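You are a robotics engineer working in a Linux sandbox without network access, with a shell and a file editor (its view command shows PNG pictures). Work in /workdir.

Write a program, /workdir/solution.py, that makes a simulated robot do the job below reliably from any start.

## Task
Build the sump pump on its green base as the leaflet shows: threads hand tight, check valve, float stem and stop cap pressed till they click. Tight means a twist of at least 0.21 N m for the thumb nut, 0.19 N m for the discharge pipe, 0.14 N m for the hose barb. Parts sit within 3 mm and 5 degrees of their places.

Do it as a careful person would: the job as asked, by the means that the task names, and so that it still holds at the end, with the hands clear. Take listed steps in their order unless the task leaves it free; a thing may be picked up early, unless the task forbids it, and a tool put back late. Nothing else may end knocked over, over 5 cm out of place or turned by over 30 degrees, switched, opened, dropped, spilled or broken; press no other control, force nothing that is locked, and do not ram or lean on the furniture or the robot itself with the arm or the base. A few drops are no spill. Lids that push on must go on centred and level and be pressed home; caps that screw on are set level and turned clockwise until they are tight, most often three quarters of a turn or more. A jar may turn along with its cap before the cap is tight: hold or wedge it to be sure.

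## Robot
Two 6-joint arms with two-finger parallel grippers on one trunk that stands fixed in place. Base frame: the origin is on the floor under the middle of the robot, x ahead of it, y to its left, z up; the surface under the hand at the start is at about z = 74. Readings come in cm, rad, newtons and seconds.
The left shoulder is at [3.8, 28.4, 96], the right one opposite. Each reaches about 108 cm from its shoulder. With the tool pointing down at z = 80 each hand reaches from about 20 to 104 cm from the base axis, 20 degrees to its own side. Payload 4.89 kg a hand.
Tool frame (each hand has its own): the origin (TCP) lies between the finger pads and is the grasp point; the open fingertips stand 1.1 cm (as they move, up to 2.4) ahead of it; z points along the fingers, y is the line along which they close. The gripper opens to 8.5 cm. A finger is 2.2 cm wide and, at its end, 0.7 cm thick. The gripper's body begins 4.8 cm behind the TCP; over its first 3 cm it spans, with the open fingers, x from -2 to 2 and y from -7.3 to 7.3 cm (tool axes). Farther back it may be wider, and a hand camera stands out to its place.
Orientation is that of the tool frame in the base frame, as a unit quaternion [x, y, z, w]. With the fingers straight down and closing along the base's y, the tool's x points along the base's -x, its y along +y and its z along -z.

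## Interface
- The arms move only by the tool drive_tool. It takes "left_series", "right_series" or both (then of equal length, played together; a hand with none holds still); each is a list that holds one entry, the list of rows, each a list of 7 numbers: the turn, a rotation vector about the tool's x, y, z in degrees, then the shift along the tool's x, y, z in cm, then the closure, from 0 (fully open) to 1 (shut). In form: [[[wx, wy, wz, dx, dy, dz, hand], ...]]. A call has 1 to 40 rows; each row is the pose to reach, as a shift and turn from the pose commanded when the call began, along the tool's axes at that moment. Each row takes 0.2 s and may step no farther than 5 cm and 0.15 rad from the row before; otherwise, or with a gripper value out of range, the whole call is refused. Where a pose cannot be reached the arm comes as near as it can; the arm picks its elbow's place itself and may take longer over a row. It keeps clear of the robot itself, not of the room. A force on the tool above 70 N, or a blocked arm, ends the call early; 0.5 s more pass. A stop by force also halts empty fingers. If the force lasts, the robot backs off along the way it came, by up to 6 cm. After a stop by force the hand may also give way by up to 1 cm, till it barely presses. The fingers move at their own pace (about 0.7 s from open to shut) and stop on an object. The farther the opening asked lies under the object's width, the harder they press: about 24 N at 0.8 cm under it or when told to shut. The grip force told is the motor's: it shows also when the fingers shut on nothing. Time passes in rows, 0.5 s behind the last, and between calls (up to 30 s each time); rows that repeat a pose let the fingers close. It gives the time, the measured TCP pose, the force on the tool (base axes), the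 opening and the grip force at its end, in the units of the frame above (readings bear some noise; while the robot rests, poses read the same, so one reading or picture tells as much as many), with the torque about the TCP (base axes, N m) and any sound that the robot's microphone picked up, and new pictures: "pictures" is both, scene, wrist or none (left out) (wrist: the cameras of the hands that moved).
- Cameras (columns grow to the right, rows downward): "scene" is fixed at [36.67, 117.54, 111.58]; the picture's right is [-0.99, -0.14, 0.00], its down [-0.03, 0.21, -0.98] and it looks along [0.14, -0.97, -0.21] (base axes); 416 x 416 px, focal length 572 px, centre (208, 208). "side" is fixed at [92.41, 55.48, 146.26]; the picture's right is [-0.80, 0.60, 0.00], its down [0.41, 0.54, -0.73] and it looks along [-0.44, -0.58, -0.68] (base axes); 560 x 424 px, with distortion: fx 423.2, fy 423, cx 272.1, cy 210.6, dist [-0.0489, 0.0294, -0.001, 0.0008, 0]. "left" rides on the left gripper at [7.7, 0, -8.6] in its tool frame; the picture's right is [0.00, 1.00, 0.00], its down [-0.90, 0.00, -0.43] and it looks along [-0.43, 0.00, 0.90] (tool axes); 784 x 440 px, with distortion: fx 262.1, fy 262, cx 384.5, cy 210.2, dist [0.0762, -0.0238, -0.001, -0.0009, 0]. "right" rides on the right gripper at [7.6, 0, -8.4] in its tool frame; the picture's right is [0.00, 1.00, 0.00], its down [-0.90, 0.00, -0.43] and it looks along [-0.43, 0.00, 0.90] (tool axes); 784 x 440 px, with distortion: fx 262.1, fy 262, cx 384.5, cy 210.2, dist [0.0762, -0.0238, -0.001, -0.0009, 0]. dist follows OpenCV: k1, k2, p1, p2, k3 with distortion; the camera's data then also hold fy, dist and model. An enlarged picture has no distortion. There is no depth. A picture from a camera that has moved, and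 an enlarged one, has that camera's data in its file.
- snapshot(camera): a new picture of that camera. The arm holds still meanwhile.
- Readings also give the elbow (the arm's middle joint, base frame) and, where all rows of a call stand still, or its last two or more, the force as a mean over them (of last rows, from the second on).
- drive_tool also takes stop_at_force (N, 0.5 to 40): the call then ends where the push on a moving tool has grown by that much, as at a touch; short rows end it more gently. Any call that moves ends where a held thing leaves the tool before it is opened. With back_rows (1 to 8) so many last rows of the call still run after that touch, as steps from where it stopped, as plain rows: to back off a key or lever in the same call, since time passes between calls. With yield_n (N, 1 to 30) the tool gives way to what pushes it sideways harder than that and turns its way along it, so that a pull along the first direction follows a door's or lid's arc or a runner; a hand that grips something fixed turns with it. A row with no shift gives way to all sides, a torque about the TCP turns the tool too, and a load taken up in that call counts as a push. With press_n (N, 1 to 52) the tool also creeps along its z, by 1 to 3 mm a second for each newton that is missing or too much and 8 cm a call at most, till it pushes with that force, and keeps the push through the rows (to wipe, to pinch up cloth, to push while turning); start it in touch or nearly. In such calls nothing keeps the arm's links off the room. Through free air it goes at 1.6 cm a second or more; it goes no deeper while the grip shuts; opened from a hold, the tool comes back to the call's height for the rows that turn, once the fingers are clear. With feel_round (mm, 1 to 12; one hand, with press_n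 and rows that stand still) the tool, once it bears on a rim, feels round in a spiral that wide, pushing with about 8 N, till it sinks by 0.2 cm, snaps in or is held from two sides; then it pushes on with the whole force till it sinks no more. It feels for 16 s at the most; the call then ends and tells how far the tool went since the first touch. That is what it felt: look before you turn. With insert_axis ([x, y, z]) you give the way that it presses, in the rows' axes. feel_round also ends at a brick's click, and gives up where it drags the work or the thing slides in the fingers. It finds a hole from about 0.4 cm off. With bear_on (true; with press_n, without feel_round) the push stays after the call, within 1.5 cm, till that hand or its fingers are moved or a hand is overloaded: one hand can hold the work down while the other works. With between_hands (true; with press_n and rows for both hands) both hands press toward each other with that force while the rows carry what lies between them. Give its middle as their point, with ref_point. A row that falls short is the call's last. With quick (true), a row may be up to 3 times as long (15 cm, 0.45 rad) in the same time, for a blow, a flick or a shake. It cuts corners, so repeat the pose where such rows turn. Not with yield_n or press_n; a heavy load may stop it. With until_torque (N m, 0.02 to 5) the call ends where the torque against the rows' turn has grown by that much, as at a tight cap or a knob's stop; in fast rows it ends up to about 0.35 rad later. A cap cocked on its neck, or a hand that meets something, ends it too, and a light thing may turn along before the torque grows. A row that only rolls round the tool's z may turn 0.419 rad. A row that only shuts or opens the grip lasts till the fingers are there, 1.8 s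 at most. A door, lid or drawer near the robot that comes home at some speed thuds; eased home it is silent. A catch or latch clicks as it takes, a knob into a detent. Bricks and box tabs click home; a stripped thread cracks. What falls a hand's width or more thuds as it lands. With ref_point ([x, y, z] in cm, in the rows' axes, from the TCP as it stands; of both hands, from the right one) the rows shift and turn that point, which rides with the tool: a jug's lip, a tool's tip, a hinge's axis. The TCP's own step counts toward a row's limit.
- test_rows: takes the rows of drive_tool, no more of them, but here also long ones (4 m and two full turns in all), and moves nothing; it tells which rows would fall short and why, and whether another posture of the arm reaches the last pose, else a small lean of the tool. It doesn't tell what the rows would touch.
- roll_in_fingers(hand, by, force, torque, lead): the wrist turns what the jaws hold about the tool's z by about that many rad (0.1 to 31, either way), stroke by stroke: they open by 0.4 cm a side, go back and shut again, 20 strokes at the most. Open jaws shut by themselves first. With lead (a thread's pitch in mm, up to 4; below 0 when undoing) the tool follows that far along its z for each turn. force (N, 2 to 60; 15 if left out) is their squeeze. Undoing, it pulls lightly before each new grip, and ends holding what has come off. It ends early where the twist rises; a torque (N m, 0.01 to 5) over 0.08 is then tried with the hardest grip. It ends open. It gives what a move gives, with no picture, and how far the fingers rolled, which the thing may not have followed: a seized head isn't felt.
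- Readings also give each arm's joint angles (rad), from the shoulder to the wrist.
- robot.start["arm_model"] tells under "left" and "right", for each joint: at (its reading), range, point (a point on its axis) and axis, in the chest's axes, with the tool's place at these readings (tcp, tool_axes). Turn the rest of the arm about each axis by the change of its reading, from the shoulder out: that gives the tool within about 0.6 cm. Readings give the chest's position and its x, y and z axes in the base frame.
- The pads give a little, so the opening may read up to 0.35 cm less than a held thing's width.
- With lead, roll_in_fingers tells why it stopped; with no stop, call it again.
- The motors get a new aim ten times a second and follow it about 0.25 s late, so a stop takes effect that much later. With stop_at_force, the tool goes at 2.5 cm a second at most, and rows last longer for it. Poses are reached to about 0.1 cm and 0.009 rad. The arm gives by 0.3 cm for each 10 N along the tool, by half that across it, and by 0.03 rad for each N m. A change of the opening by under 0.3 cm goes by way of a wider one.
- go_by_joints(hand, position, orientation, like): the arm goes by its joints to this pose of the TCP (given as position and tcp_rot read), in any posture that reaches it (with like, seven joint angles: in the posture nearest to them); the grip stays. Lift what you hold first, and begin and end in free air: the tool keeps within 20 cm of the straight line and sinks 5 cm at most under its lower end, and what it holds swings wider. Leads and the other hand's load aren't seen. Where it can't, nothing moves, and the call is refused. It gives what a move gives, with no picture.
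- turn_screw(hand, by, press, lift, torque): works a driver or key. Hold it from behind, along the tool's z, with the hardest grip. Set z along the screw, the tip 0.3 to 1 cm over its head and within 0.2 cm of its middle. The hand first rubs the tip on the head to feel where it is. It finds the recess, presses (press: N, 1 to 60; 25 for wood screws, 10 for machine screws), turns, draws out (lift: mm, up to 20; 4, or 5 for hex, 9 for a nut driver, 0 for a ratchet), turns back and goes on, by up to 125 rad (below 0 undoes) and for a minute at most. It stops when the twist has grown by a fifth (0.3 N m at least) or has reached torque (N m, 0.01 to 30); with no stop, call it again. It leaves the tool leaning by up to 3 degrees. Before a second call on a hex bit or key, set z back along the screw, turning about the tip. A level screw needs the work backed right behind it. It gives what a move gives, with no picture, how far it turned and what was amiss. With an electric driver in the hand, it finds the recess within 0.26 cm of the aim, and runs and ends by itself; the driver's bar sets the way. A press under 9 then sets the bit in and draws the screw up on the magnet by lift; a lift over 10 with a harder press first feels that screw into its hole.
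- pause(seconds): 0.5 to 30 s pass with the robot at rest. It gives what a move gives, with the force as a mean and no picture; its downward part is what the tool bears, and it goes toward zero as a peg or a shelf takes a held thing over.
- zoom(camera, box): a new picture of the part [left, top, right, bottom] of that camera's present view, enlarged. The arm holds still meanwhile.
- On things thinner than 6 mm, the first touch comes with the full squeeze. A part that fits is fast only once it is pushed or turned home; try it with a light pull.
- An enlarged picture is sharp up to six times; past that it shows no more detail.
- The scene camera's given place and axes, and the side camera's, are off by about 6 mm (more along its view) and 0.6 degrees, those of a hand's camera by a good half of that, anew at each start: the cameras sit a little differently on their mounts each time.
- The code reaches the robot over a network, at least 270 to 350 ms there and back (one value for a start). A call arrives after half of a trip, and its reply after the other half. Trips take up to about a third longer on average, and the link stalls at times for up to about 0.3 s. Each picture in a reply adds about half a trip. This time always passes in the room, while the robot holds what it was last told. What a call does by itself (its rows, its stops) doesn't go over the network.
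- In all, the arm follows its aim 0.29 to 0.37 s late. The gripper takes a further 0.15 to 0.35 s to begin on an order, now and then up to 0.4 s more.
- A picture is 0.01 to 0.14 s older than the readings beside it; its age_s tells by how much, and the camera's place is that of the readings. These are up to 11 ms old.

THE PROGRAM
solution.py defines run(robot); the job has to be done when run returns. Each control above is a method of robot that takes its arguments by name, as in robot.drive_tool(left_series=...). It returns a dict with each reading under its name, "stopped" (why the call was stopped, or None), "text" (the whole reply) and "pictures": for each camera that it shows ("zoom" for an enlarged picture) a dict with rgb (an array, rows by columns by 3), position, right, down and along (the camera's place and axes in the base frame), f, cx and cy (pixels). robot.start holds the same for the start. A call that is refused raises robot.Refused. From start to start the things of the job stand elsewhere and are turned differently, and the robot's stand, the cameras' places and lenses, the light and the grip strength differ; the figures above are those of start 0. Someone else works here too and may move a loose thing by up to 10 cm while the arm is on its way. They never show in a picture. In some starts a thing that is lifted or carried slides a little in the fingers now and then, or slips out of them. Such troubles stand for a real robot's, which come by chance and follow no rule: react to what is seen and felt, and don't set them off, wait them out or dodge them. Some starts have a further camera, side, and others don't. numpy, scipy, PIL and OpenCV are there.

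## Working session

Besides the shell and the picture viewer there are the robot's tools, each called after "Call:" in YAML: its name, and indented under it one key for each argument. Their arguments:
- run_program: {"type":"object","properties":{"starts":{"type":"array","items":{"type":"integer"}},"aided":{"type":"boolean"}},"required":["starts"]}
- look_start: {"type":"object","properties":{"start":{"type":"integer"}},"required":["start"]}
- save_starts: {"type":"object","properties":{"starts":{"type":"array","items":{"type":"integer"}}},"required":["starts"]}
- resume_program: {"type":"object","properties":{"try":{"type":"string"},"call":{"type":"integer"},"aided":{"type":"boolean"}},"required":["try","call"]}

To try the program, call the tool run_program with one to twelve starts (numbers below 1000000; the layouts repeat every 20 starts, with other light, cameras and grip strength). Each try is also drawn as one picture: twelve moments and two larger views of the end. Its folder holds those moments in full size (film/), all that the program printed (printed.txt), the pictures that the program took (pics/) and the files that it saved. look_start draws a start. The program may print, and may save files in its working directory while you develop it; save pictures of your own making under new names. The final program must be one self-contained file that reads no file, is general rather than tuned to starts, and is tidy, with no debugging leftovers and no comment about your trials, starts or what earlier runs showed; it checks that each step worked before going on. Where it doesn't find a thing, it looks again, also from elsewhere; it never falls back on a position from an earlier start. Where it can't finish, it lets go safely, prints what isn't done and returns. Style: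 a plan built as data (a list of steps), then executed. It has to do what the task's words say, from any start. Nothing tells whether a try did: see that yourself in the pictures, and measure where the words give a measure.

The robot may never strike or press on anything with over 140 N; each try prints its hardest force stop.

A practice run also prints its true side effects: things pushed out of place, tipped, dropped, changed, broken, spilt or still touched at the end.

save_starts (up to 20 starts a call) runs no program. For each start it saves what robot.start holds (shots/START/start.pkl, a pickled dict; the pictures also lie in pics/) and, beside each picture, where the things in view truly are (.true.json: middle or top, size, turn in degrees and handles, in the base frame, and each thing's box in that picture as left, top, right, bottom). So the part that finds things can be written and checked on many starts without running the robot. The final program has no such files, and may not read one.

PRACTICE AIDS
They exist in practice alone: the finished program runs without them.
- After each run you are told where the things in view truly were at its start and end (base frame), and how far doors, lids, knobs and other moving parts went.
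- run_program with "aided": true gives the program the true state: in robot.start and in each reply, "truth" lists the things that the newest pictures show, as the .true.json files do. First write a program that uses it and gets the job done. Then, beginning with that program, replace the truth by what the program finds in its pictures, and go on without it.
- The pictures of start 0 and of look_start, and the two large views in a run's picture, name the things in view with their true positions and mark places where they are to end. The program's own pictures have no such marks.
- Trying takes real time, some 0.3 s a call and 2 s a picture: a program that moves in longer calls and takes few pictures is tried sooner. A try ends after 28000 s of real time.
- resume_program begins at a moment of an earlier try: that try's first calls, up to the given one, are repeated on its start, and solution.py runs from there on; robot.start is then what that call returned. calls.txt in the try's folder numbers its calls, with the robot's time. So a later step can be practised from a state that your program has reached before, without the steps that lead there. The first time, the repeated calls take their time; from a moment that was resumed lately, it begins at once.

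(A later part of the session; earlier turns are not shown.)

```bash
cd /workdir; cat src/e_arm.py src/f_site.py
```

```text
# ---------------------------------------------------------------------------------------------
# The arms
# ---------------------------------------------------------------------------------------------

OPEN = 8.5
DOWN = np.diag([-1.0, 1.0, -1.0])


class Trouble(Exception):
    """Something did not go as it should."""


class Lost(Trouble):
    """A search all over the bench has not brought the part to light."""


def pointing_down(place, yaw):
    return upright(place, yaw) * Pose(R=DOWN)


def tip_lead(gap):
    """How far the fingertips stand ahead of the TCP at this opening."""
    return np.sqrt(5.7 ** 2 - (gap / 2 - 0.55) ** 2) - 3.28


@cache
def hand(gap, camera=False):
    """The gripper at this opening, in the tool frame."""
    y, tip = gap / 2, tip_lead(gap)
    finger = [((-1.1, y, tip - 3.75), (1.1, y + 0.72, tip)),
              ((-1.1, y, tip - 3.75), (1.1, y + 1.4, tip - 0.6)),
              ((-1.45, y, tip - 4.3), (1.45, y + 1.8, tip - 3.7)),
              ((-1.45, y / 2, tip - 5.4), (1.45, min(y + 3.4, 7.4), tip - 4.2)),
              ((-1.45, 0, tip - 7.0), (1.45, min(y + 4.6, 7.4), tip - 5.4)),
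              ((-1.45, 0, -9.3), (1.45, 6.3 + y / 4, tip - 7.0))]
    fixed = [((-2.0, -4.2, -10.0), (2.0, 4.2, -4.8)), ((-5.4, -1.6, -11.8), (-3.0, 1.6, -8.2)),
             *[((-a, -b, -19.0), (a, b, -10.0)) for a, b in ((3.7, 1.4), (2.8, 2.8), (1.4, 3.7))],
             *[((3.3, -1.3, -12.5), (9.6, 1.3, -8.2))] * camera]
    return Kind("hand", [Slab(np.multiply(a, (1, s, 1)), np.multiply(b, (1, s, 1))) for a, b in finger for s in (-1, 1)]
                + [Slab(a, b) for a, b in fixed])


class Arm:
    """One arm with its gripper and its camera."""

    def __init__(self, robot, side):
        self.robot, self.side = robot, side
        self.sign = 1 if side == "left" else -1
        model = robot.start["arm_model"][side]
        joint = np.array(model["point"])
        across = np.array(model["axis"][1])
        self.shoulder = joint[0] + robot.start["chest position"]
        self.inset = abs((joint[6] - joint[0]) @ across)
        self.links = sum(np.linalg.norm(np.cross(joint[b] - joint[a], across)) for a, b in ((1, 3), (3, 4)))
        self.wrist = np.linalg.norm((joint[6] - joint[5])[:2]), joint[5][2] - model["tcp"][2]
        self.opening = OPEN             # the gap asked of the fingers
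        self.clicked = False
        self.frame = Pose()             # takes this arm's readings into the frame that both arms share
        self.bias = np.zeros(3)         # by how much the tool's place as the camera has it differs from the reading
        self.mount = np.zeros(6)        # error of the camera's mount
        self.wood = None                # colour of the bench in this camera
        self.load = None                # the thing in the fingers, with its pose in the tool frame
        self.lens = robot.start["pictures"][side]
        self.read(robot.start)
        self.aim = self.tool            # the pose last commanded, from which rows count
        self.eye = self.tool.inv() * View(self.lens, self.frame, self.mount).told

    def read(self, reply):
        self.reply = reply
        self.tool = self.frame * Pose(self.get("position") + self.bias, Rot.from_quat(self.get("tcp_rot")).as_matrix())
        self.gap = self.get("finger_gap")
        self.clicked |= any(sound in str(reply.get("heard")) for sound in ("snap", "click"))
        return reply

    def get(self, name):
        return self.reply.get(f"{self.side}_{name}")

    @property
    def carried(self):
        """The thing in the fingers, where it now is."""
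        return Thing(self.load.kind, self.tool * self.load.pose)

    @property
    def outline(self):
        """Points all over the hand and its load, in the tool frame."""
        return np.vstack([hand(self.gap, camera=True).points, *([self.load.points] if self.load else [])])

    def heading(self, place):
        """The direction in which the arm points when its wrist is at that place."""
        x, y = (place - self.shoulder)[:2]
        return np.arctan2(y, x) + self.sign * np.arcsin(min(self.inset / np.hypot(x, y), 1))

    def wrist_at(self, pose):
        """The middles of the three housings of the wrist at that pose, from the tool back to the forearm."""
        outer = pose.t - self.wrist[1] * pose.R[:, 2]
        heading = self.heading(outer)
        across = np.array([-np.sin(heading), np.cos(heading), 0])
        middle = outer - self.wrist[0] * unit(np.cross(pose.R[:, 2], across))
        return np.array([outer, middle, middle + self.sign * self.inset * across])

    def roll(self, pose):
        """The turn of the last joint at that pose."""
        outer, middle, _ = self.wrist_at(pose)
        x, y, _ = (middle - outer) @ pose.R
        return np.arctan2(y, x)

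    def slack(self, pose):
        """By how much the arm could still stretch at that pose."""
        return self.links - np.linalg.norm(self.wrist_at(pose)[2] - self.shoulder)

    def within_reach(self, pose):
        """The pose, leant back about the foot of its load as far as the arm needs to reach it."""
        pivot = pose(self.load.pose.t) if self.load else pose.t
        back = unit(np.cross(pose.t - self.shoulder, UP))
        for lean in np.arange(0, 0.6, 0.01):
            leant = pose.turned(lean * back, pivot)
            if self.slack(leant) > 0.7:
                break
        return leant

    def path(self, a, b, step):
        """Poses for rows from a to b that keep the last joint off its end and the arm within its reach."""
        turn = self.roll(b) + self.heading(b.t) - self.roll(a) - self.heading(a.t)
        turn += wrap(b.yaw - a.yaw - turn)
        lean = Rot.from_matrix(b.R @ a.turned(turn * UP, a.t).R.T).as_rotvec()
        n = 6 * (int(max(np.linalg.norm(b.t - a.t) / step, np.hypot(turn, np.linalg.norm(lean)) / 0.13)) + 1)
        fine = [self.within_reach(a.turned(s * turn * UP, a.t).turned(s * lean, a.t).shifted(s * (b.t - a.t)))
                for s in np.arange(1, n + 1) / n]
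        poses = [a]
        for pose, after in zip(fine, fine[1:]):
            if np.linalg.norm(after.t - poses[-1].t) > step or after.angle_to(poses[-1]) > 0.135:
                poses.append(pose)
        return poses[1:] + fine[-1:]

    def play(self, rows, **options):
        """One call; a row is a shift and a turn in the tool's axes, and a gap. Returns why it stopped, or None."""
        series = [[*np.degrees(row[3:6]).tolist(), *map(float, row[:3]), float(np.clip(1 - row[6] / OPEN, 0, 1))]
                  for row in rows]
        poses = [self.aim] + [self.aim.nudged(row) for row in rows]
        stopped = self.read(self.robot.drive_tool(**{f"{self.side}_series": [series]}, **options))["stopped"]
        self.aim = poses[-1]
        note("err", (self.tool.t - self.aim.t), np.degrees(Rot.from_matrix(self.tool.R @ self.aim.R.T).as_rotvec()))
        if "now the measured one" in self.reply["text"]:
            self.aim = self.tool
        elif stopped or "press_n" in options:
            last = Pose(self.tool.t, min(poses, key=lambda pose: np.linalg.norm(pose.t - self.tool.t)).R)
            self.aim = last.turned(wrap(self.tool.yaw - last.yaw) * UP, last.t)
        if self.load and ("left the tool" in str(stopped) or self.gap < self.load.kind.width - 0.7):
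            lost, self.load = self.load, None
            raise Trouble(f"the {lost.kind.name} slipped out of the fingers")
        return stopped

    def drive(self, poses, **options):
        """Plays the poses as rows. Returns why it stopped, or None."""
        stopped = None
        while poses and not stopped:
            steps = list(takewhile(lambda step: step.angle_to(Pose()) < 3, [self.aim.inv() * p for p in poses[:40]]))
            poses = poses[len(steps):]
            stopped = self.play([[*s.t, *Rot.from_matrix(s.R).as_rotvec(), self.opening] for s in steps], **options)
        return stopped

    def move(self, *goals, step=4.0, **options):
        """Goes through the goals on straight lines. Returns why it stopped, or None."""
        poses = [self.aim]
        for goal in goals:
            poses += self.path(poses[-1], goal, step)
        return self.drive(poses[1:] + poses[-1:], **options)

    def go(self, *goals, within=1.5, **options):
        """A move through free air, which nothing should stop. A clear miss is made good."""
        for _ in range(2):
            stopped = self.move(*goals, **options)
            if stopped:
                raise Trouble(f"the {self.side} arm was stopped: {stopped}")
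            miss = np.linalg.norm(self.tool.t - self.aim.t)
            if miss < 0.45 and self.tool.angle_to(self.aim) < 0.02:
                break
            self.aim, goals = self.tool, goals[-1:]
        if miss > within:
            raise Trouble(f"the {self.side} arm does not get where it should")

    def settle(self, goal):
        """Goes slowly to a goal close by, and corrects what the fingertips or the foot of the load miss it by."""
        point = self.load.pose.t if self.load else np.zeros(3)
        self.go(goal, step=0.5)
        for share in (0.8, 0.5, 0.3):
            miss = self.tool(point) - self.aim(point)
            lean = Rot.from_matrix(self.tool.R @ self.aim.R.T).as_rotvec()
            if np.linalg.norm(miss[:2]) < 0.07 and abs(miss[2]) < 0.12 and np.linalg.norm(lean) < 0.008:
                break
            self.aim = self.aim.turned(share * lean, self.aim(point)).shifted(share * miss)
            self.go(goal)

    def bear_down(self, force, rows, **options):
        """Pushes straight down with that force."""
        self.drive([self.aim] * rows, press_n=force, insert_axis=(-UP @ self.aim.R).tolist(), **options)

    def spin(self, angle, shift, rate=0.4, then=None, **options):
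        """Rolls the hand about its own axis, and then sets the fingers to a gap. Returns why it stopped, or None."""
        end = np.array([*(shift @ self.aim.R), 0, 0, -angle])
        rows = [[*(share * end), self.opening] for share in np.linspace(0, 1, int(abs(angle) / rate) + 2)[1:]]
        self.opening = self.opening if then is None else then
        return self.play(rows + [[*end, self.opening]], **options)

    def set_gap(self, gap):
        """Opens or shuts the fingers, and waits till they are there or press on something."""
        self.opening = gap
        for _ in range(3):
            before = self.gap
            self.drive([self.aim] * 2)
            if abs(self.gap - max(gap, 0)) < 0.25 or gap < before and self.get("finger_force") > 5:
                break

    def true_eye(self, views, mount):
        """Finds the camera's place on the hand from views with the hand turned in several ways."""
        self.mount = mount
        turns = np.vstack([np.c_[view.read_tool.R, np.eye(3)] for view in views] + [0.3 * np.eye(6)[2]])
        misses = np.concatenate([view.told.t - view.read_tool(self.eye.t) for view in views] + [[0]])
        change, bias = np.linalg.lstsq(turns, misses, rcond=None)[0].reshape(2, 3)
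        note("eye", change, bias, misses - turns @ np.r_[change, bias])
        self.eye, self.bias, self.aim = self.eye.shifted(change), bias, self.aim.shifted(bias)
        self.read(self.reply)

    def picture(self, point, across):
        """An enlarged view of about so many cm round that point."""
        height, width = self.lens["rgb"].shape[:2]
        p = (self.tool * self.eye.nudged(self.mount)).inv()(point)
        half = np.clip(self.lens["f"] * across / 2 / p[2], height / 12, height / 2) * np.array([width / height, 1])
        ray = p[:2] / p[2]
        k1, k2 = self.lens.get("dist", (0, 0))[:2]
        middle = ray * (1 + k1 * (ray @ ray) + k2 * (ray @ ray) ** 2) * self.lens["f"] + (self.lens["cx"], self.lens["cy"])
        middle = np.clip(middle, half, (width, height) - half)
        box = np.rint([*(middle - half), *(middle + half)]).astype(int).tolist()
        view = View(self.robot.zoom(camera=self.side, box=box)["pictures"]["zoom"], self.frame, self.mount)
        view.read_tool, self.tool = self.tool.shifted(-self.bias), view.told * self.eye.inv()
        self.bias = self.tool.t - view.read_tool.t
        view.blockers = [Thing(hand(self.gap), self.tool)]
        self.wood = view.wood = view.wood if self.wood is None else self.wood
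        note_view(self, view)
        return view


# ---------------------------------------------------------------------------------------------
# What stands where, and how the hands get at it
# ---------------------------------------------------------------------------------------------

SPREAD = 1.3        # how much wider than a part the fingers open to take it
LOOSE = 0.8         # how much wider they open to let it go
SQUEEZE = 1.2       # how much narrower they are asked to shut
HOUSING = 5.5       # radius of the housings of the wrist
FLATTEST = 1.1      # the greatest angle between the fingers and the vertical


def grip(kind, turn=0.0, lean=0.0):
    """A pose of the tool that holds a part, in the frame of the part."""
    pads = upright((0, 0, 0), turn) * Pose((0, kind.aside, kind.tips + 0.6 + 0.6 * abs(np.sin(lean))))
    return pads * tipped(lean) * Pose((0, 0, tip_lead(kind.width) - 0.6), DOWN)


def turns_of(kind):
    return np.arange(0, 2 * np.pi, np.pi if kind is YOKE else np.pi / 12)


class Site:
    """The bench with all that is known to be on it."""

    def __init__(self, base):
        self.base = base
        self.bench = base.pose.t[2]
        self.edge = 0.0             # the x at which the bench begins
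        self.fixtures = []          # things that stay as they are
        self.loose = []             # the parts that are not yet in their places
        self.built = []             # the parts in their places
        self.failed = []            # poses of the tool at which something went wrong

    @property
    def things(self):
        return [self.base, *self.fixtures, *self.built, *self.loose]

    def missing(self):
        """The kinds of the parts whose whereabouts are not known."""
        known = Counter(part.kind for part in self.built + self.loose)
        return list((Counter(step.kind for step in PLAN if step.entry) - known).elements())

    def add(self, part, views):
        """Takes note of a loose part that the views show, and of the block if it is the stem that stands in it."""
        lift = part.points[:, 2].min() - self.bench - (part.kind.rests_at if part.pose.tilt < 0.1 else 0)
        part.pose = part.pose.shifted(-UP * lift * (abs(lift) < 0.3))
        self.loose.append(part)
        if part.kind is STEM and part.pose.tilt < 0.1 and abs(lift) < 0.3:
            self.fixtures.append(block_in(views, part))

    def is_new(self, part):
        """Whether this is something other than the parts that are known."""
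        return all(np.linalg.norm(part.middle - t.middle) > 0.9 for t in self.built + self.loose)

    def around(self, place, reach, but=None):
        """The things near a place."""
        return [t for t in self.things
                if t is not but and np.linalg.norm((t.middle - place)[:2]) < reach + t.kind.radius]

    def hoops(self, but=None):
        """The hoops of all things, and of the other work on both sides of the kit."""
        sides = [straight_hoop(self.base.pose((0, y + np.sign(y) * d, 8 + d)), (0, np.sign(y), 0))
                 for y in (37, -42) for d in range(8)]
        return np.vstack([t.hoops for t in self.things if t is not but] + sides)

    def place_of(self, step):
        return self.base.pose * Pose(step.at)

    def in_the_way(self, step):
        """The hoops of all but what lies right under the fingers at the place of this step."""
        place, hoops = self.place_of(step).t, self.hoops()
        if step.how == "aside":
            return hoops
        off = np.linalg.norm(hoops[:, :2] - place[:2], axis=1)
        under = (off < 8) & (hoops[:, 2] < place[2] + step.kind.tips + step.early + 1)
        return hoops[(off > 1) & ~under]

    def room(self, arm, tool, gap, hoops):
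        """How far the hand and the wrist at that pose stay from the hoops and from the bench."""
        points, wrist = hand(gap, camera=True).points, arm.wrist_at(tool)
        return min(clearance(tool(points), hoops, 2.5), clearance(wrist, hoops, HOUSING + 2.5) - HOUSING,
                   tool(points[points[:, 2] < -2])[:, 2].min() - self.bench, wrist[:, 2].min() - HOUSING - self.bench)

    def strain(self, arm, tool, gap, hoops, rise):
        """How ill a pose suits: for its slant, and for nearness to things and to the ends of the arm's range."""
        slant, roll = np.pi - tool.tilt, abs(arm.roll(tool))
        slack = min(arm.slack(tool.shifted(rise * UP)), arm.wrist_at(tool)[:, 0].min() - 14)
        if slant > FLATTEST or roll > 2.85 or slack < 0:
            return np.inf
        room = self.room(arm, tool, gap, hoops)
        failures = sum(np.linalg.norm(tool.t - pose.t) < 3 and tool.angle_to(pose) < 0.5 for pose in self.failed)
        return np.inf if room < 0.25 else (
            (2.5 - room) ** 2 + 40 * max(0.7 - room, 0) + 0.03 * max(15 - slack, 0) + 20 * max(1.5 - slack, 0)
            + 0.1 * roll + 100 * max(roll - 2.6, 0) + 5 * slant + 4 * slant ** 2 + 6 * failures)

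    def ways_to_take(self, arm, part, lean):
        """For each turn of a grip with that lean: its strain, the grip, and the grip kept off the bench."""
        kind, hoops, ways = part.kind, self.hoops(but=part), []
        floor = part.points[:, 2].min() + 0.15
        hoops[hoops[:, 2] < floor, 2] -= 1.5
        for hold in (grip(kind, turn, lean) for turn in turns_of(kind)):
            tool = part.pose * hold
            tips = tool([(x, y * kind.width / 2, tip_lead(kind.width)) for x in (-1.1, 1.1) for y in (-1.3, 1.3)])
            tool = tool.shifted(UP * max(floor - tips[:, 2].min(), 0))
            if abs(tool.R[2, 1]) < (0.15 if 0.8 < part.pose.tilt < 2.4 else 0.6):
                strain = self.strain(arm, tool, kind.width + SPREAD, hoops, 2.5) + 10 * abs(tool.R[2, 1])
                ways.append((strain, hold, part.pose.inv() * tool))
        return [way for way in ways if way[0] < np.inf]

    def ways_to_leave(self, arm, step, lean):
        """For each turn of a grip with that lean: its strain and the pose of the tool at the place of the step."""
        kind, hoops = step.kind, self.in_the_way(step)
        rest = tipped(step.tilt) * Pose(-UP * kind.height / 2)
        rest = rest.shifted(-UP * rest(kind.points)[:, 2].min())
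        tools = [self.place_of(step) * upright((0, 0, 0), turn) * rest * grip(kind, 0, lean) for turn in turns_of(kind)]
        rise = step.entry - step.at[2] - step.early + 1.2
        strains = [self.strain(arm, tool.shifted(step.early * UP), kind.width + LOOSE, hoops, rise) for tool in tools]
        if step.how == "screw":
            strains = [max(strains[j - k] for k in range(7)) if arm.roll(tool) > -1.2 else np.inf
                       for j, tool in enumerate(tools)]
        return [way for way in zip(strains, tools) if way[0] < np.inf]

    def detours(self, part):
        """Steps that put the part down on a free patch of the bench: upright, or else on its side."""
        kind, hoops = part.kind, self.hoops(but=part)
        spots = np.mgrid[-22:15:2, -28:31:2, 0:1].reshape(3, -1).T
        places = self.base.pose(spots)
        free = abs(cdist(places[:, :2], hoops[:, :2]) - hoops[:, 3]).min(1) - np.hypot(kind.radius, kind.height / 2)
        merit = np.minimum(free, 6) - 0.1 * np.linalg.norm(places - part.middle, axis=1)
        merit[(free < 0.5) | (places[:, 0] < max(self.edge + 6, 39))] = -np.inf
        tilts = [] if kind is STEM else [0]
        if part.pose.tilt > 1 and kind.radius < 4.5:
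            tilts += [np.pi / 2, -np.pi / 2]
        steps = []
        while len(steps) < 5 * len(tilts) and merit.max() > -np.inf:
            best = spots[np.argmax(merit)]
            steps += [Step("aside", kind, tuple(best), tilt=tilt) for tilt in tilts]
            merit[np.linalg.norm(spots - best, axis=1) < 9] = -np.inf
        return steps

    def choose(self, arms, step, part):
        """The arm, its grip on the part, the step or the detour that it makes, and the pose in which the part ends."""
        kind, best, least = part.kind, None, np.inf
        leans = sorted(0.2 * np.arange(-15, 16), key=abs)
        for goal, lean, arm in product([step, *self.detours(part)], leans, arms):
            extra = 0.02 * max(-arm.sign * part.pose.t[1], 0) + 0.3 * arms.index(arm)
            if goal is not step:
                extra += 25 if goal.tilt else 10
            elif abs(lean) > (0 if step.how == "screw" else kind.tips / 8):
                continue
            slants = abs(part.pose.tilt - abs(lean)), abs(wrap(goal.tilt + lean))
            if max(slants) > FLATTEST or extra + sum(5 * slant + 4 * slant ** 2 for slant in slants) > least:
                continue
            takes = self.ways_to_take(arm, part, lean)
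            leaves = self.ways_to_leave(arm, goal, lean) if takes else []
            for (taken, ideal, hold), (left, tool) in product(takes, leaves):
                cost = extra + taken + left + 0.15 * abs(arm.roll(part.pose * hold) - arm.roll(tool))
                if cost < least:
                    best, least = (arm, hold, goal, tool * ideal.inv()), cost
        if not best:
            raise Trouble(f"no hand can get at the {kind.name}")
        note("choose", best[0].side, round(least, 2), best[2].how, best[2].at, round(best[2].tilt, 1), "take", np.degrees((part.pose * best[1]).yaw).round(), "leave", np.degrees((best[3] * best[1]).yaw).round(), "slants", round(np.pi - (part.pose * best[1]).tilt, 2), round(np.pi - (best[3] * best[1]).tilt, 2), "slack", best[0].slack(part.pose * best[1]).round(1), best[0].slack(best[3] * best[1]).round(1), "room", self.room(best[0], part.pose * best[1], kind.width + SPREAD, self.hoops(but=part)), self.room(best[0], best[3].shifted(best[2].early * UP) * best[1], kind.width + LOOSE, self.in_the_way(best[2])))
        return best

    def holding(self, arm, step, roll):
        """The pose of the tool that holds the part in its place, with the last joint at that turn."""
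        tool = self.place_of(step) * grip(step.kind)
        return tool.turned((roll - arm.roll(tool)) * UP, tool.t)

    def sweep(self, arm, step, near):
        """The turns of the last joint between which the hand can roll about the part; the range next to near."""
        rolls, hoops = np.linspace(-2.8, 2.8, 57), self.in_the_way(step)
        room = np.array([self.room(arm, self.holding(arm, step, roll), step.kind.width + LOOSE, hoops) for roll in rolls])
        clear = room > min(0.7, room.max() - 0.1)
        ranges = np.cumsum(~clear)[clear]
        note("sweep", rolls[clear][ranges == ranges[np.argmin(abs(rolls[clear] - near))]][[0, -1]], room[::4])
        return rolls[clear][ranges == ranges[np.argmin(abs(rolls[clear] - near))]][[0, -1]]

    def side_grip(self, arm, part):
        """A pose from which the hand holds a standing part low down and from the side, or None."""
        hoops = self.hoops()
        hoops = hoops[np.linalg.norm(hoops[:, :2] - part.pose.t[:2], axis=1) > 1]
        tools = [part.pose * grip(replace(part.kind, tips=part.kind.tips - 1), turn, -1.05)
                 for turn in np.radians(range(0, 360, 5))]
        strains = [max(self.strain(arm, tool.nudged([0, 0, -back, 0, 0, 0]), part.kind.width + SPREAD, hoops, 0)
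                       for back in (0, 5)) + 4 * tool.R[0, 2] ** 2 for tool in tools]
        note("side grip", min(strains), tools[np.argmin(strains)].R[:, 2], self.room(arm, tools[np.argmin(strains)], part.kind.width + SPREAD, hoops))
        return tools[np.argmin(strains)] if min(strains) < np.inf else None

    def low_road(self, arm, *goals):
        """Poses that take the load up, over and to above the last goal, no higher than the things on the way ask."""
        outline, hoops = arm.outline, self.hoops()
        poses, heights = [arm.aim], []
        for goal in goals:
            poses += arm.path(poses[-1], goal, 2.0)
        for pose in poses:
            low = pose.shifted(UP * (self.bench + 4 - pose(outline)[:, 2].min()))
            rise = max(headroom(low(outline), hoops, 2.0), headroom(arm.wrist_at(low), hoops, HOUSING + 2))
            heights.append(low.t[2] + rise)
        heights[0], heights[-1] = max(heights[0], arm.aim.t[2] + 1), max(heights[-1], goals[-1].t[2])
        heights = maximum_filter(heights, 3)
        heights = np.minimum(np.maximum.accumulate(heights), np.maximum.accumulate(heights[::-1])[::-1])
        return [pose.shifted(UP * (height - pose.t[2])) for pose, height in zip(poses, heights)]

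    def road(self, arm, goal):
        """The straight way for the load, or one round the front of the pump if that keeps it lower."""
        straight = self.low_road(arm, goal)
        halfway = straight[len(straight) // 2]
        side = np.sign(arm.aim.t[1] - self.base.pose.t[1])
        corners = [Pose(self.base.pose((-15, y * side, 10)), halfway.R) for y in (13, -13)]
        roads = straight, self.low_road(arm, *corners, goal), self.low_road(arm, corners[1], goal)
        return min(roads, key=lambda road: sum(((pose(arm.load.pose.t)[2] - self.bench) / 8) ** 2 + 0.3 for pose in road))
```

```bash
cd /workdir; sed -n 1,290p src/g_job.py
```

```text
# ---------------------------------------------------------------------------------------------
# The job
# ---------------------------------------------------------------------------------------------

SURE = 0.33         # the least score at which a part counts as seen where it is expected
FOUND = 0.44        # the same, where it may lie in any way
CLEAR = 21.5        # height over the bench at which nothing of the kit is in the way
TRIES = 10          # for each step


class Job:
    def __init__(self, robot):
        self.arms = [Arm(robot, "left"), Arm(robot, "right")]
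        self.arm = self.arms[0]     # the one at work; the other waits aside
        self.bench = 74.0
        self.site = None
        self.origin = None          # where the load was taken from
        self.holder = None          # the right hand, while it holds a part of the work

    # -- Moving -------------------------------------------------------------------------------

    @property
    def other(self):
        return self.arms[1 - self.arms.index(self.arm)]

    def lifted(self, pose):
        """The pose, raised till the hand is clear of the kit."""
        lowest = min(pose(self.arm.outline)[:, 2].min(), self.arm.wrist_at(pose)[:, 2].min() - HOUSING)
        return pose.shifted(UP * max(self.bench + CLEAR - lowest, 0))

    def travel(self, goal):
        """Takes the empty hand up and across, to the goal or to above it."""
        self.arm.go(self.lifted(self.arm.aim), self.lifted(goal), within=np.inf)

    def carry(self, pose):
        """Takes the load low and gently to that pose, or to as far above it as the things round it ask for."""
        self.arm.go(*self.site.road(self.arm, pose * self.arm.load.pose.inv()), step=2.1)

    def park(self):
        rest = pointing_down((45, 52 * self.arm.sign, self.bench + 36), 0)
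        if np.linalg.norm(self.arm.tool.t - rest.t) > 3:
            self.travel(rest)

    def employ(self, arm):
        """Makes this the arm at work, with the other one out of its way."""
        self.arm = arm
        self.arm = self.other
        self.park()
        self.arm = arm

    # -- Looking ------------------------------------------------------------------------------

    def overview(self, x, y):
        """A wide picture of the bench from high above that place."""
        self.arm.opening = OPEN
        self.travel(pointing_down((x, y, self.bench + 36), -self.arm.sign * np.pi / 2))
        return self.arm.picture(self.arm.tool((0, 0, 36)), 37)

    def close_look(self, thing, margin=3):
        return self.arm.picture(thing.middle, 2 * thing.kind.radius + 0.6 * thing.kind.height + margin)

    def look_from(self, centre, yaw, lean, distance, across):
        """A picture of that point, with the hand turned by yaw and leant to the side of its camera."""
        self.arm.opening = OPEN
        self.travel(upright(centre, yaw) * tipped(-lean) * Pose((0, 0, distance), DOWN))
        return self.arm.picture(centre, across)

    def looks_round(self, centre, distance, across):
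        """Pictures of that point from three sides, one after the other."""
        heading = self.arm.heading(centre)
        for roll in np.copysign(2.1, self.arm.roll(self.arm.aim)) * np.array([1, 0, -1]):
            yield self.look_from(centre, heading + roll, 0.25, distance, across)

    def find_base(self):
        """Finds the base and trues the camera on it. Returns its pose as this arm has it, and a wide view."""
        arm = self.arm
        for x, y in ((58, 5), (70, 15), (50, -10), (50, 25), (66, -5)):
            view = self.overview(x, y * arm.sign)
            found = sightings([view], BASE, np.array([40.0, -30.0]), (90, 30), self.bench, [])
            note("base", [(round(s, 2), t.pose.t) for s, t in found])
            score, base = max(found, key=lambda f: f[0], default=(0, None))
            if score > SURE:
                sides = np.radians([(-90 * arm.sign, 0), (0, 15), (45 * arm.sign, -15), (90 * arm.sign, 0)])
                views = [self.look_from(base.pose(UP * 4), yaw, lean, 21, 19) for yaw, lean in sides]
                pose, mount = calibrate(views, base.pose)
                note("calibrated", pose.t, np.degrees(pose.yaw), mount, agreement(views, BASE, pose, []))
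                if agreement(views, BASE, pose, [])[0] > 0.6:
                    arm.true_eye(views, mount)
                    return pose, view
        raise Trouble(f"the {arm.side} camera does not find the green base")

    def survey(self):
        """Trues both arms on the base and finds what stands round it."""
        views = []
        for arm in self.arms:
            self.employ(arm)
            pose, first = self.find_base()
            site = self.site = self.site or Site(Thing(BASE, pose))
            x, y, self.bench = site.base.pose.t
            arm.frame = site.base.pose * pose.inv()
            arm.tool, arm.aim = arm.frame * arm.tool, arm.frame * arm.aim
            first.camera = arm.frame * first.told.nudged(arm.mount)
            views += [first] + [self.overview(x + dx, y + dy * arm.sign) for dx, dy in ((5, 18), (-12, 20))]
        site.edge = bench_edge(views, site.base.pose)
        low, high = np.array([site.edge - 2, y - 44]), (x + 32, y + 38)
        kinds = site.missing()
        found = [f for kind in dict.fromkeys(kinds) for f in sightings(views, kind, low, high, self.bench, [site.base])]
        for score, part in sorted(best_set(kinds, [f for f in found if f[0] > SURE]), key=lambda f: -f[0]):
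            others = np.vstack([t.hoops for t in site.things])
            if (np.linalg.norm(others[:, :2] - part.pose.t[:2], axis=1) > others[:, 3] + 0.5).all():
                note("found", part.kind.name, round(score, 2), part.pose.t, site.edge - x)
                site.add(part, views)
        site.fixtures.append(leaflet_in(views, site.base.pose, site.things))

    def still_there(self, view, part, span):
        """Measures a loose part anew, and tells whether it is where it was."""
        blockers = self.site.around(part.middle, 8, but=part)
        pose = locate([view], part.kind, part.pose, blockers, span)
        seen = likeness([view], part.kind, pose, blockers) > SURE or match([view], part.kind, pose, blockers) > 0.55
        note("look", part.kind.name, likeness([view], part.kind, pose, blockers), match([view], part.kind, pose, blockers), pose.t - part.pose.t)
        note_fit(view, part.kind, pose)
        if seen:
            part.pose = pose
        return seen

    def mistaken(self, view, part):
        """Whether a standing part, seen from close by, looks more like another one of its colour."""
        site, blockers = self.site, self.site.around(part.middle, 8, but=part)
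        rivals = {t.kind for t in site.loose if t.kind.colour == part.kind.colour} - {part.kind}
        if not rivals or part.pose.tilt > 0.1 or abs(part.pose.t[2] - self.bench) > 0.2:
            return False
        best = max(match([view], kind, locate([view], kind, part.pose, blockers, 0.4), blockers) for kind in rivals)
        note("rival", best)
        return best > match([view], part.kind, part.pose, blockers) + 0.1

    def examine(self, kind, spot):
        """Looks at a spot from three sides for a stray part. Returns whether it is there."""
        size = max(kind.radius, kind.height / 2)
        views = list(self.looks_round(spot, 14, 12 + 2 * size))
        score, part = stray_at(views, kind, spot, self.site)
        note("examined", kind.name, spot, score, part and (part.middle - (0, 0, self.bench)), part and np.degrees(part.pose.tilt))
        if score > FOUND:
            note_fit(views[0], kind, part.pose); note_fit(views[1], kind, part.pose); note_fit(views[2], kind, part.pose)
            self.site.add(part, views)
        return score > FOUND

    def seek(self, kind):
        """Looks for a part that is not known: first under the hand, then all over the bench."""
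        site, start, tried = self.site, self.arm.tool.t, []
        x, y = site.base.pose.t[:2]
        posts = sorted(product((x - 18, x + 4), y + np.array([-27, -9, 9, 27])), key=lambda p: np.hypot(*(p - start[:2])))
        for px, py in [np.clip(start[:2], (x - 18, y - 30), (x + 8, y + 30)), *posts]:
            if py * self.arm.sign < -12:
                self.employ(self.other)
            view = self.overview(px, py)
            for part in list(site.loose):
                shown = view.shows(part.points, site.around(part.middle, 15, but=part)).mean()
                if shown > 0.7 and not self.still_there(view, part, 0.5):
                    site.loose.remove(part)
            standing = sightings([view], kind, np.array([px - 25, py - 20]), (px + 25, py + 20), self.bench, site.things)
            spots = Clue(view, kind, site).spots() + [(s, part.middle) for s, part in standing if site.is_new(part)]
            note("spots", [(round(float(s), 2), p.round().tolist()) for s, p in sorted(spots, key=lambda f: -f[0])[:4]])
            for strength, spot in sorted(spots, key=lambda f: -f[0])[:3]:
                if strength > 0.2 and spot[0] < x + 32 and all(np.linalg.norm(spot - t) > 4 for t in tried):
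                    tried.append(spot)
                    if self.examine(kind, spot):
                        return True
        return False

    def find_strays(self):
        """Seeks each part whose whereabouts are not known, also those that turn out to be gone meanwhile."""
        lost = []
        for _ in PLAN:
            kind = next((kind for kind in self.site.missing() if kind not in lost), None)
            if kind and not self.seek(kind):
                lost.append(kind)

    # -- Taking a part ------------------------------------------------------------------------

    def confirm(self, part, margin, span):
        """Measures a part before the fingers close in on it."""
        view = self.close_look(part, margin)
        if not self.still_there(view, part, span):
            self.site.loose.remove(part)
            raise Trouble(f"the {part.kind.name} was not where it had been")
        if margin < 5 and self.mistaken(view, part):
            self.site.loose = [t for t in self.site.loose if t.kind.colour != part.kind.colour]
            raise Trouble(f"something else was taken for the {part.kind.name}")

    def descend(self, tool):
        """Feels its way down with open fingers to a grip."""
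        arm = self.arm
        if arm.move(tool.shifted(UP), tool.shifted(0.25 * UP), step=0.5, stop_at_force=5):
            raise Trouble("the fingers met something on their way down")
        arm.aim = arm.aim.shifted(0.6 * (arm.tool.t - arm.aim.t))
        arm.move(tool, stop_at_force=5)

    def take(self, part, hold):
        """Grips a loose part."""
        arm, kind, site = self.arm, part.kind, self.site
        arm.opening = kind.width + SPREAD
        self.travel(part.pose * hold)
        self.confirm(part, 11, 0.8)
        site.failed.append(part.pose * hold)
        above = part.points[:, 2].max() + 2.5 - (part.pose * hold)((0, 0, tip_lead(kind.width)))[2]
        arm.go((part.pose * hold).shifted(UP * above), step=2.5)
        self.confirm(part, 3, 0.3)
        self.descend(part.pose * hold)
        arm.set_gap(kind.width - SQUEEZE)
        if not (-0.45 < arm.gap - kind.width < 0.3 and self.still_there(self.close_look(part), part, 0.3)):
            raise Trouble(f"the fingers did not shut on the {kind.name}")
        site.failed.pop()
        site.loose.remove(part)
        arm.load, self.origin = Thing(kind, arm.tool.inv() * part.pose), part.pose
        note("held", arm.load.pose.t - hold.inv().t)

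    # -- Bringing it to its place -------------------------------------------------------------

    def measure_grip(self, view):
        """Looks whether the part has slid or swung in the fingers, and if so measures how it sits now."""
        arm = self.arm
        kind, blockers, poses = arm.load.kind, self.site.around(arm.tool.t, 8), [arm.carried.pose]
        shares = [agreement([view], kind, poses[0], blockers)[0] + 0.15]
        swing = min(0.3, 1.2 / kind.height)
        for spans, doubt in (((0.08, 0, 1.0, 0, 0, 0), 0), ((0.7, 0, 1.2, 0, swing, 0), 0.1)):
            if max(shares) < 0.65 or not doubt:
                pose = slide([view], kind, blockers, Freedom(poses[0], spans, arm.tool))
                poses.append(refine([view], kind, blockers, Freedom(pose, (0.06, 0.1, 0.1, 0.01, 0.03, 0), arm.tool)))
                shares.append(agreement([view], kind, poses[-1], blockers)[0] - doubt)
        note("in hand", np.array(shares), "moved", *[np.r_[(arm.tool.inv() * pose).t - arm.load.pose.t, np.degrees(Rot.from_matrix((arm.tool.inv() * pose).R @ arm.load.pose.R.T).as_rotvec())[1]] for pose in poses[1:]])
        note_fit(view, kind, poses[np.argmax(shares)])
        arm.load.pose = arm.tool.inv() * poses[np.argmax(shares)]

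    def measure_seat(self, view, step, seat):
        """The seat as the work shows it in this view."""
        target = next((t for t in self.site.built if t.kind is step.onto), self.site.base)
        blockers = [self.arm.carried, *self.site.around(seat.t, 8, but=target)]
        pose = refine([view], target.kind, blockers, Freedom(target.pose, (0.2, 0.2, 0, 0, 0, 0)))
        share, count = agreement([view], target.kind, pose, blockers)
        note("seat", round(share, 2), count, pose.t - target.pose.t)
        note_fit(view, target.kind, pose, blockers)
        return seat.shifted(pose.t - target.pose.t) if share > SURE and count > 30 else seat

    def bring(self, step, seat):
        """Carries the part to just above its entry. Returns the seat as measured there."""
        arm, above = self.arm, seat.shifted(UP * (step.entry - step.at[2] + 1.5))
        self.carry(above)
        if arm.carried.pose.t[2] > above.t[2] + 3:
            self.measure_grip(self.close_look(arm.carried))
            arm.go(Pose((*above.t[:2], arm.carried.pose.t[2]), above.R) * arm.load.pose.inv(),
                   above * arm.load.pose.inv(), step=1.5)
        view = self.close_look(arm.carried, 7)
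        self.measure_grip(view)
        return self.measure_seat(view, step, seat)

    def lower(self, step, seat):
        """Lowers the part till it bears where it should."""
        def at(height):
            return seat.shifted(height * UP) * arm.load.pose.inv()

        def too_high():
            return (arm.carried.pose.t - seat.t)[2] > step.early + step.catch + 0.3

        arm = self.arm
        arm.clicked = False
        arm.settle(at(min(step.entry + 0.5 - step.at[2], (arm.carried.pose.t - seat.t)[2])))
        note("over", arm.carried.pose.t - seat.t)
        arm.move(at(step.early if step.early else -0.3), step=0.25, stop_at_force=8)
        note("lowered", arm.carried.pose.t - seat.t)
        if too_high():
            arm.bear_down(12, 3, feel_round=3)
            note("felt", arm.carried.pose.t - seat.t)
        if too_high():
            self.measure_grip(self.close_look(arm.carried))
        if too_high():
            raise Trouble(f"the {step.kind.name} does not go into its place")

    def let_go(self, kind):
        """Opens the fingers and draws them up from the part."""
        arm = self.arm
        arm.load = None
        arm.set_gap(kind.width + LOOSE)
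        arm.go(arm.aim.shifted(UP * 1.5), step=0.5)
        arm.go(arm.aim.shifted(UP * (kind.height - kind.tips + 2)), step=2)

    def put_down(self, pose):
        """Sets the load down at that pose, outside the work. Unless it stands, it has to be sought anew."""
        arm, kind = self.arm, self.arm.load.kind
        self.carry(pose.shifted(UP * 2))
        self.measure_grip(self.close_look(arm.carried))
```

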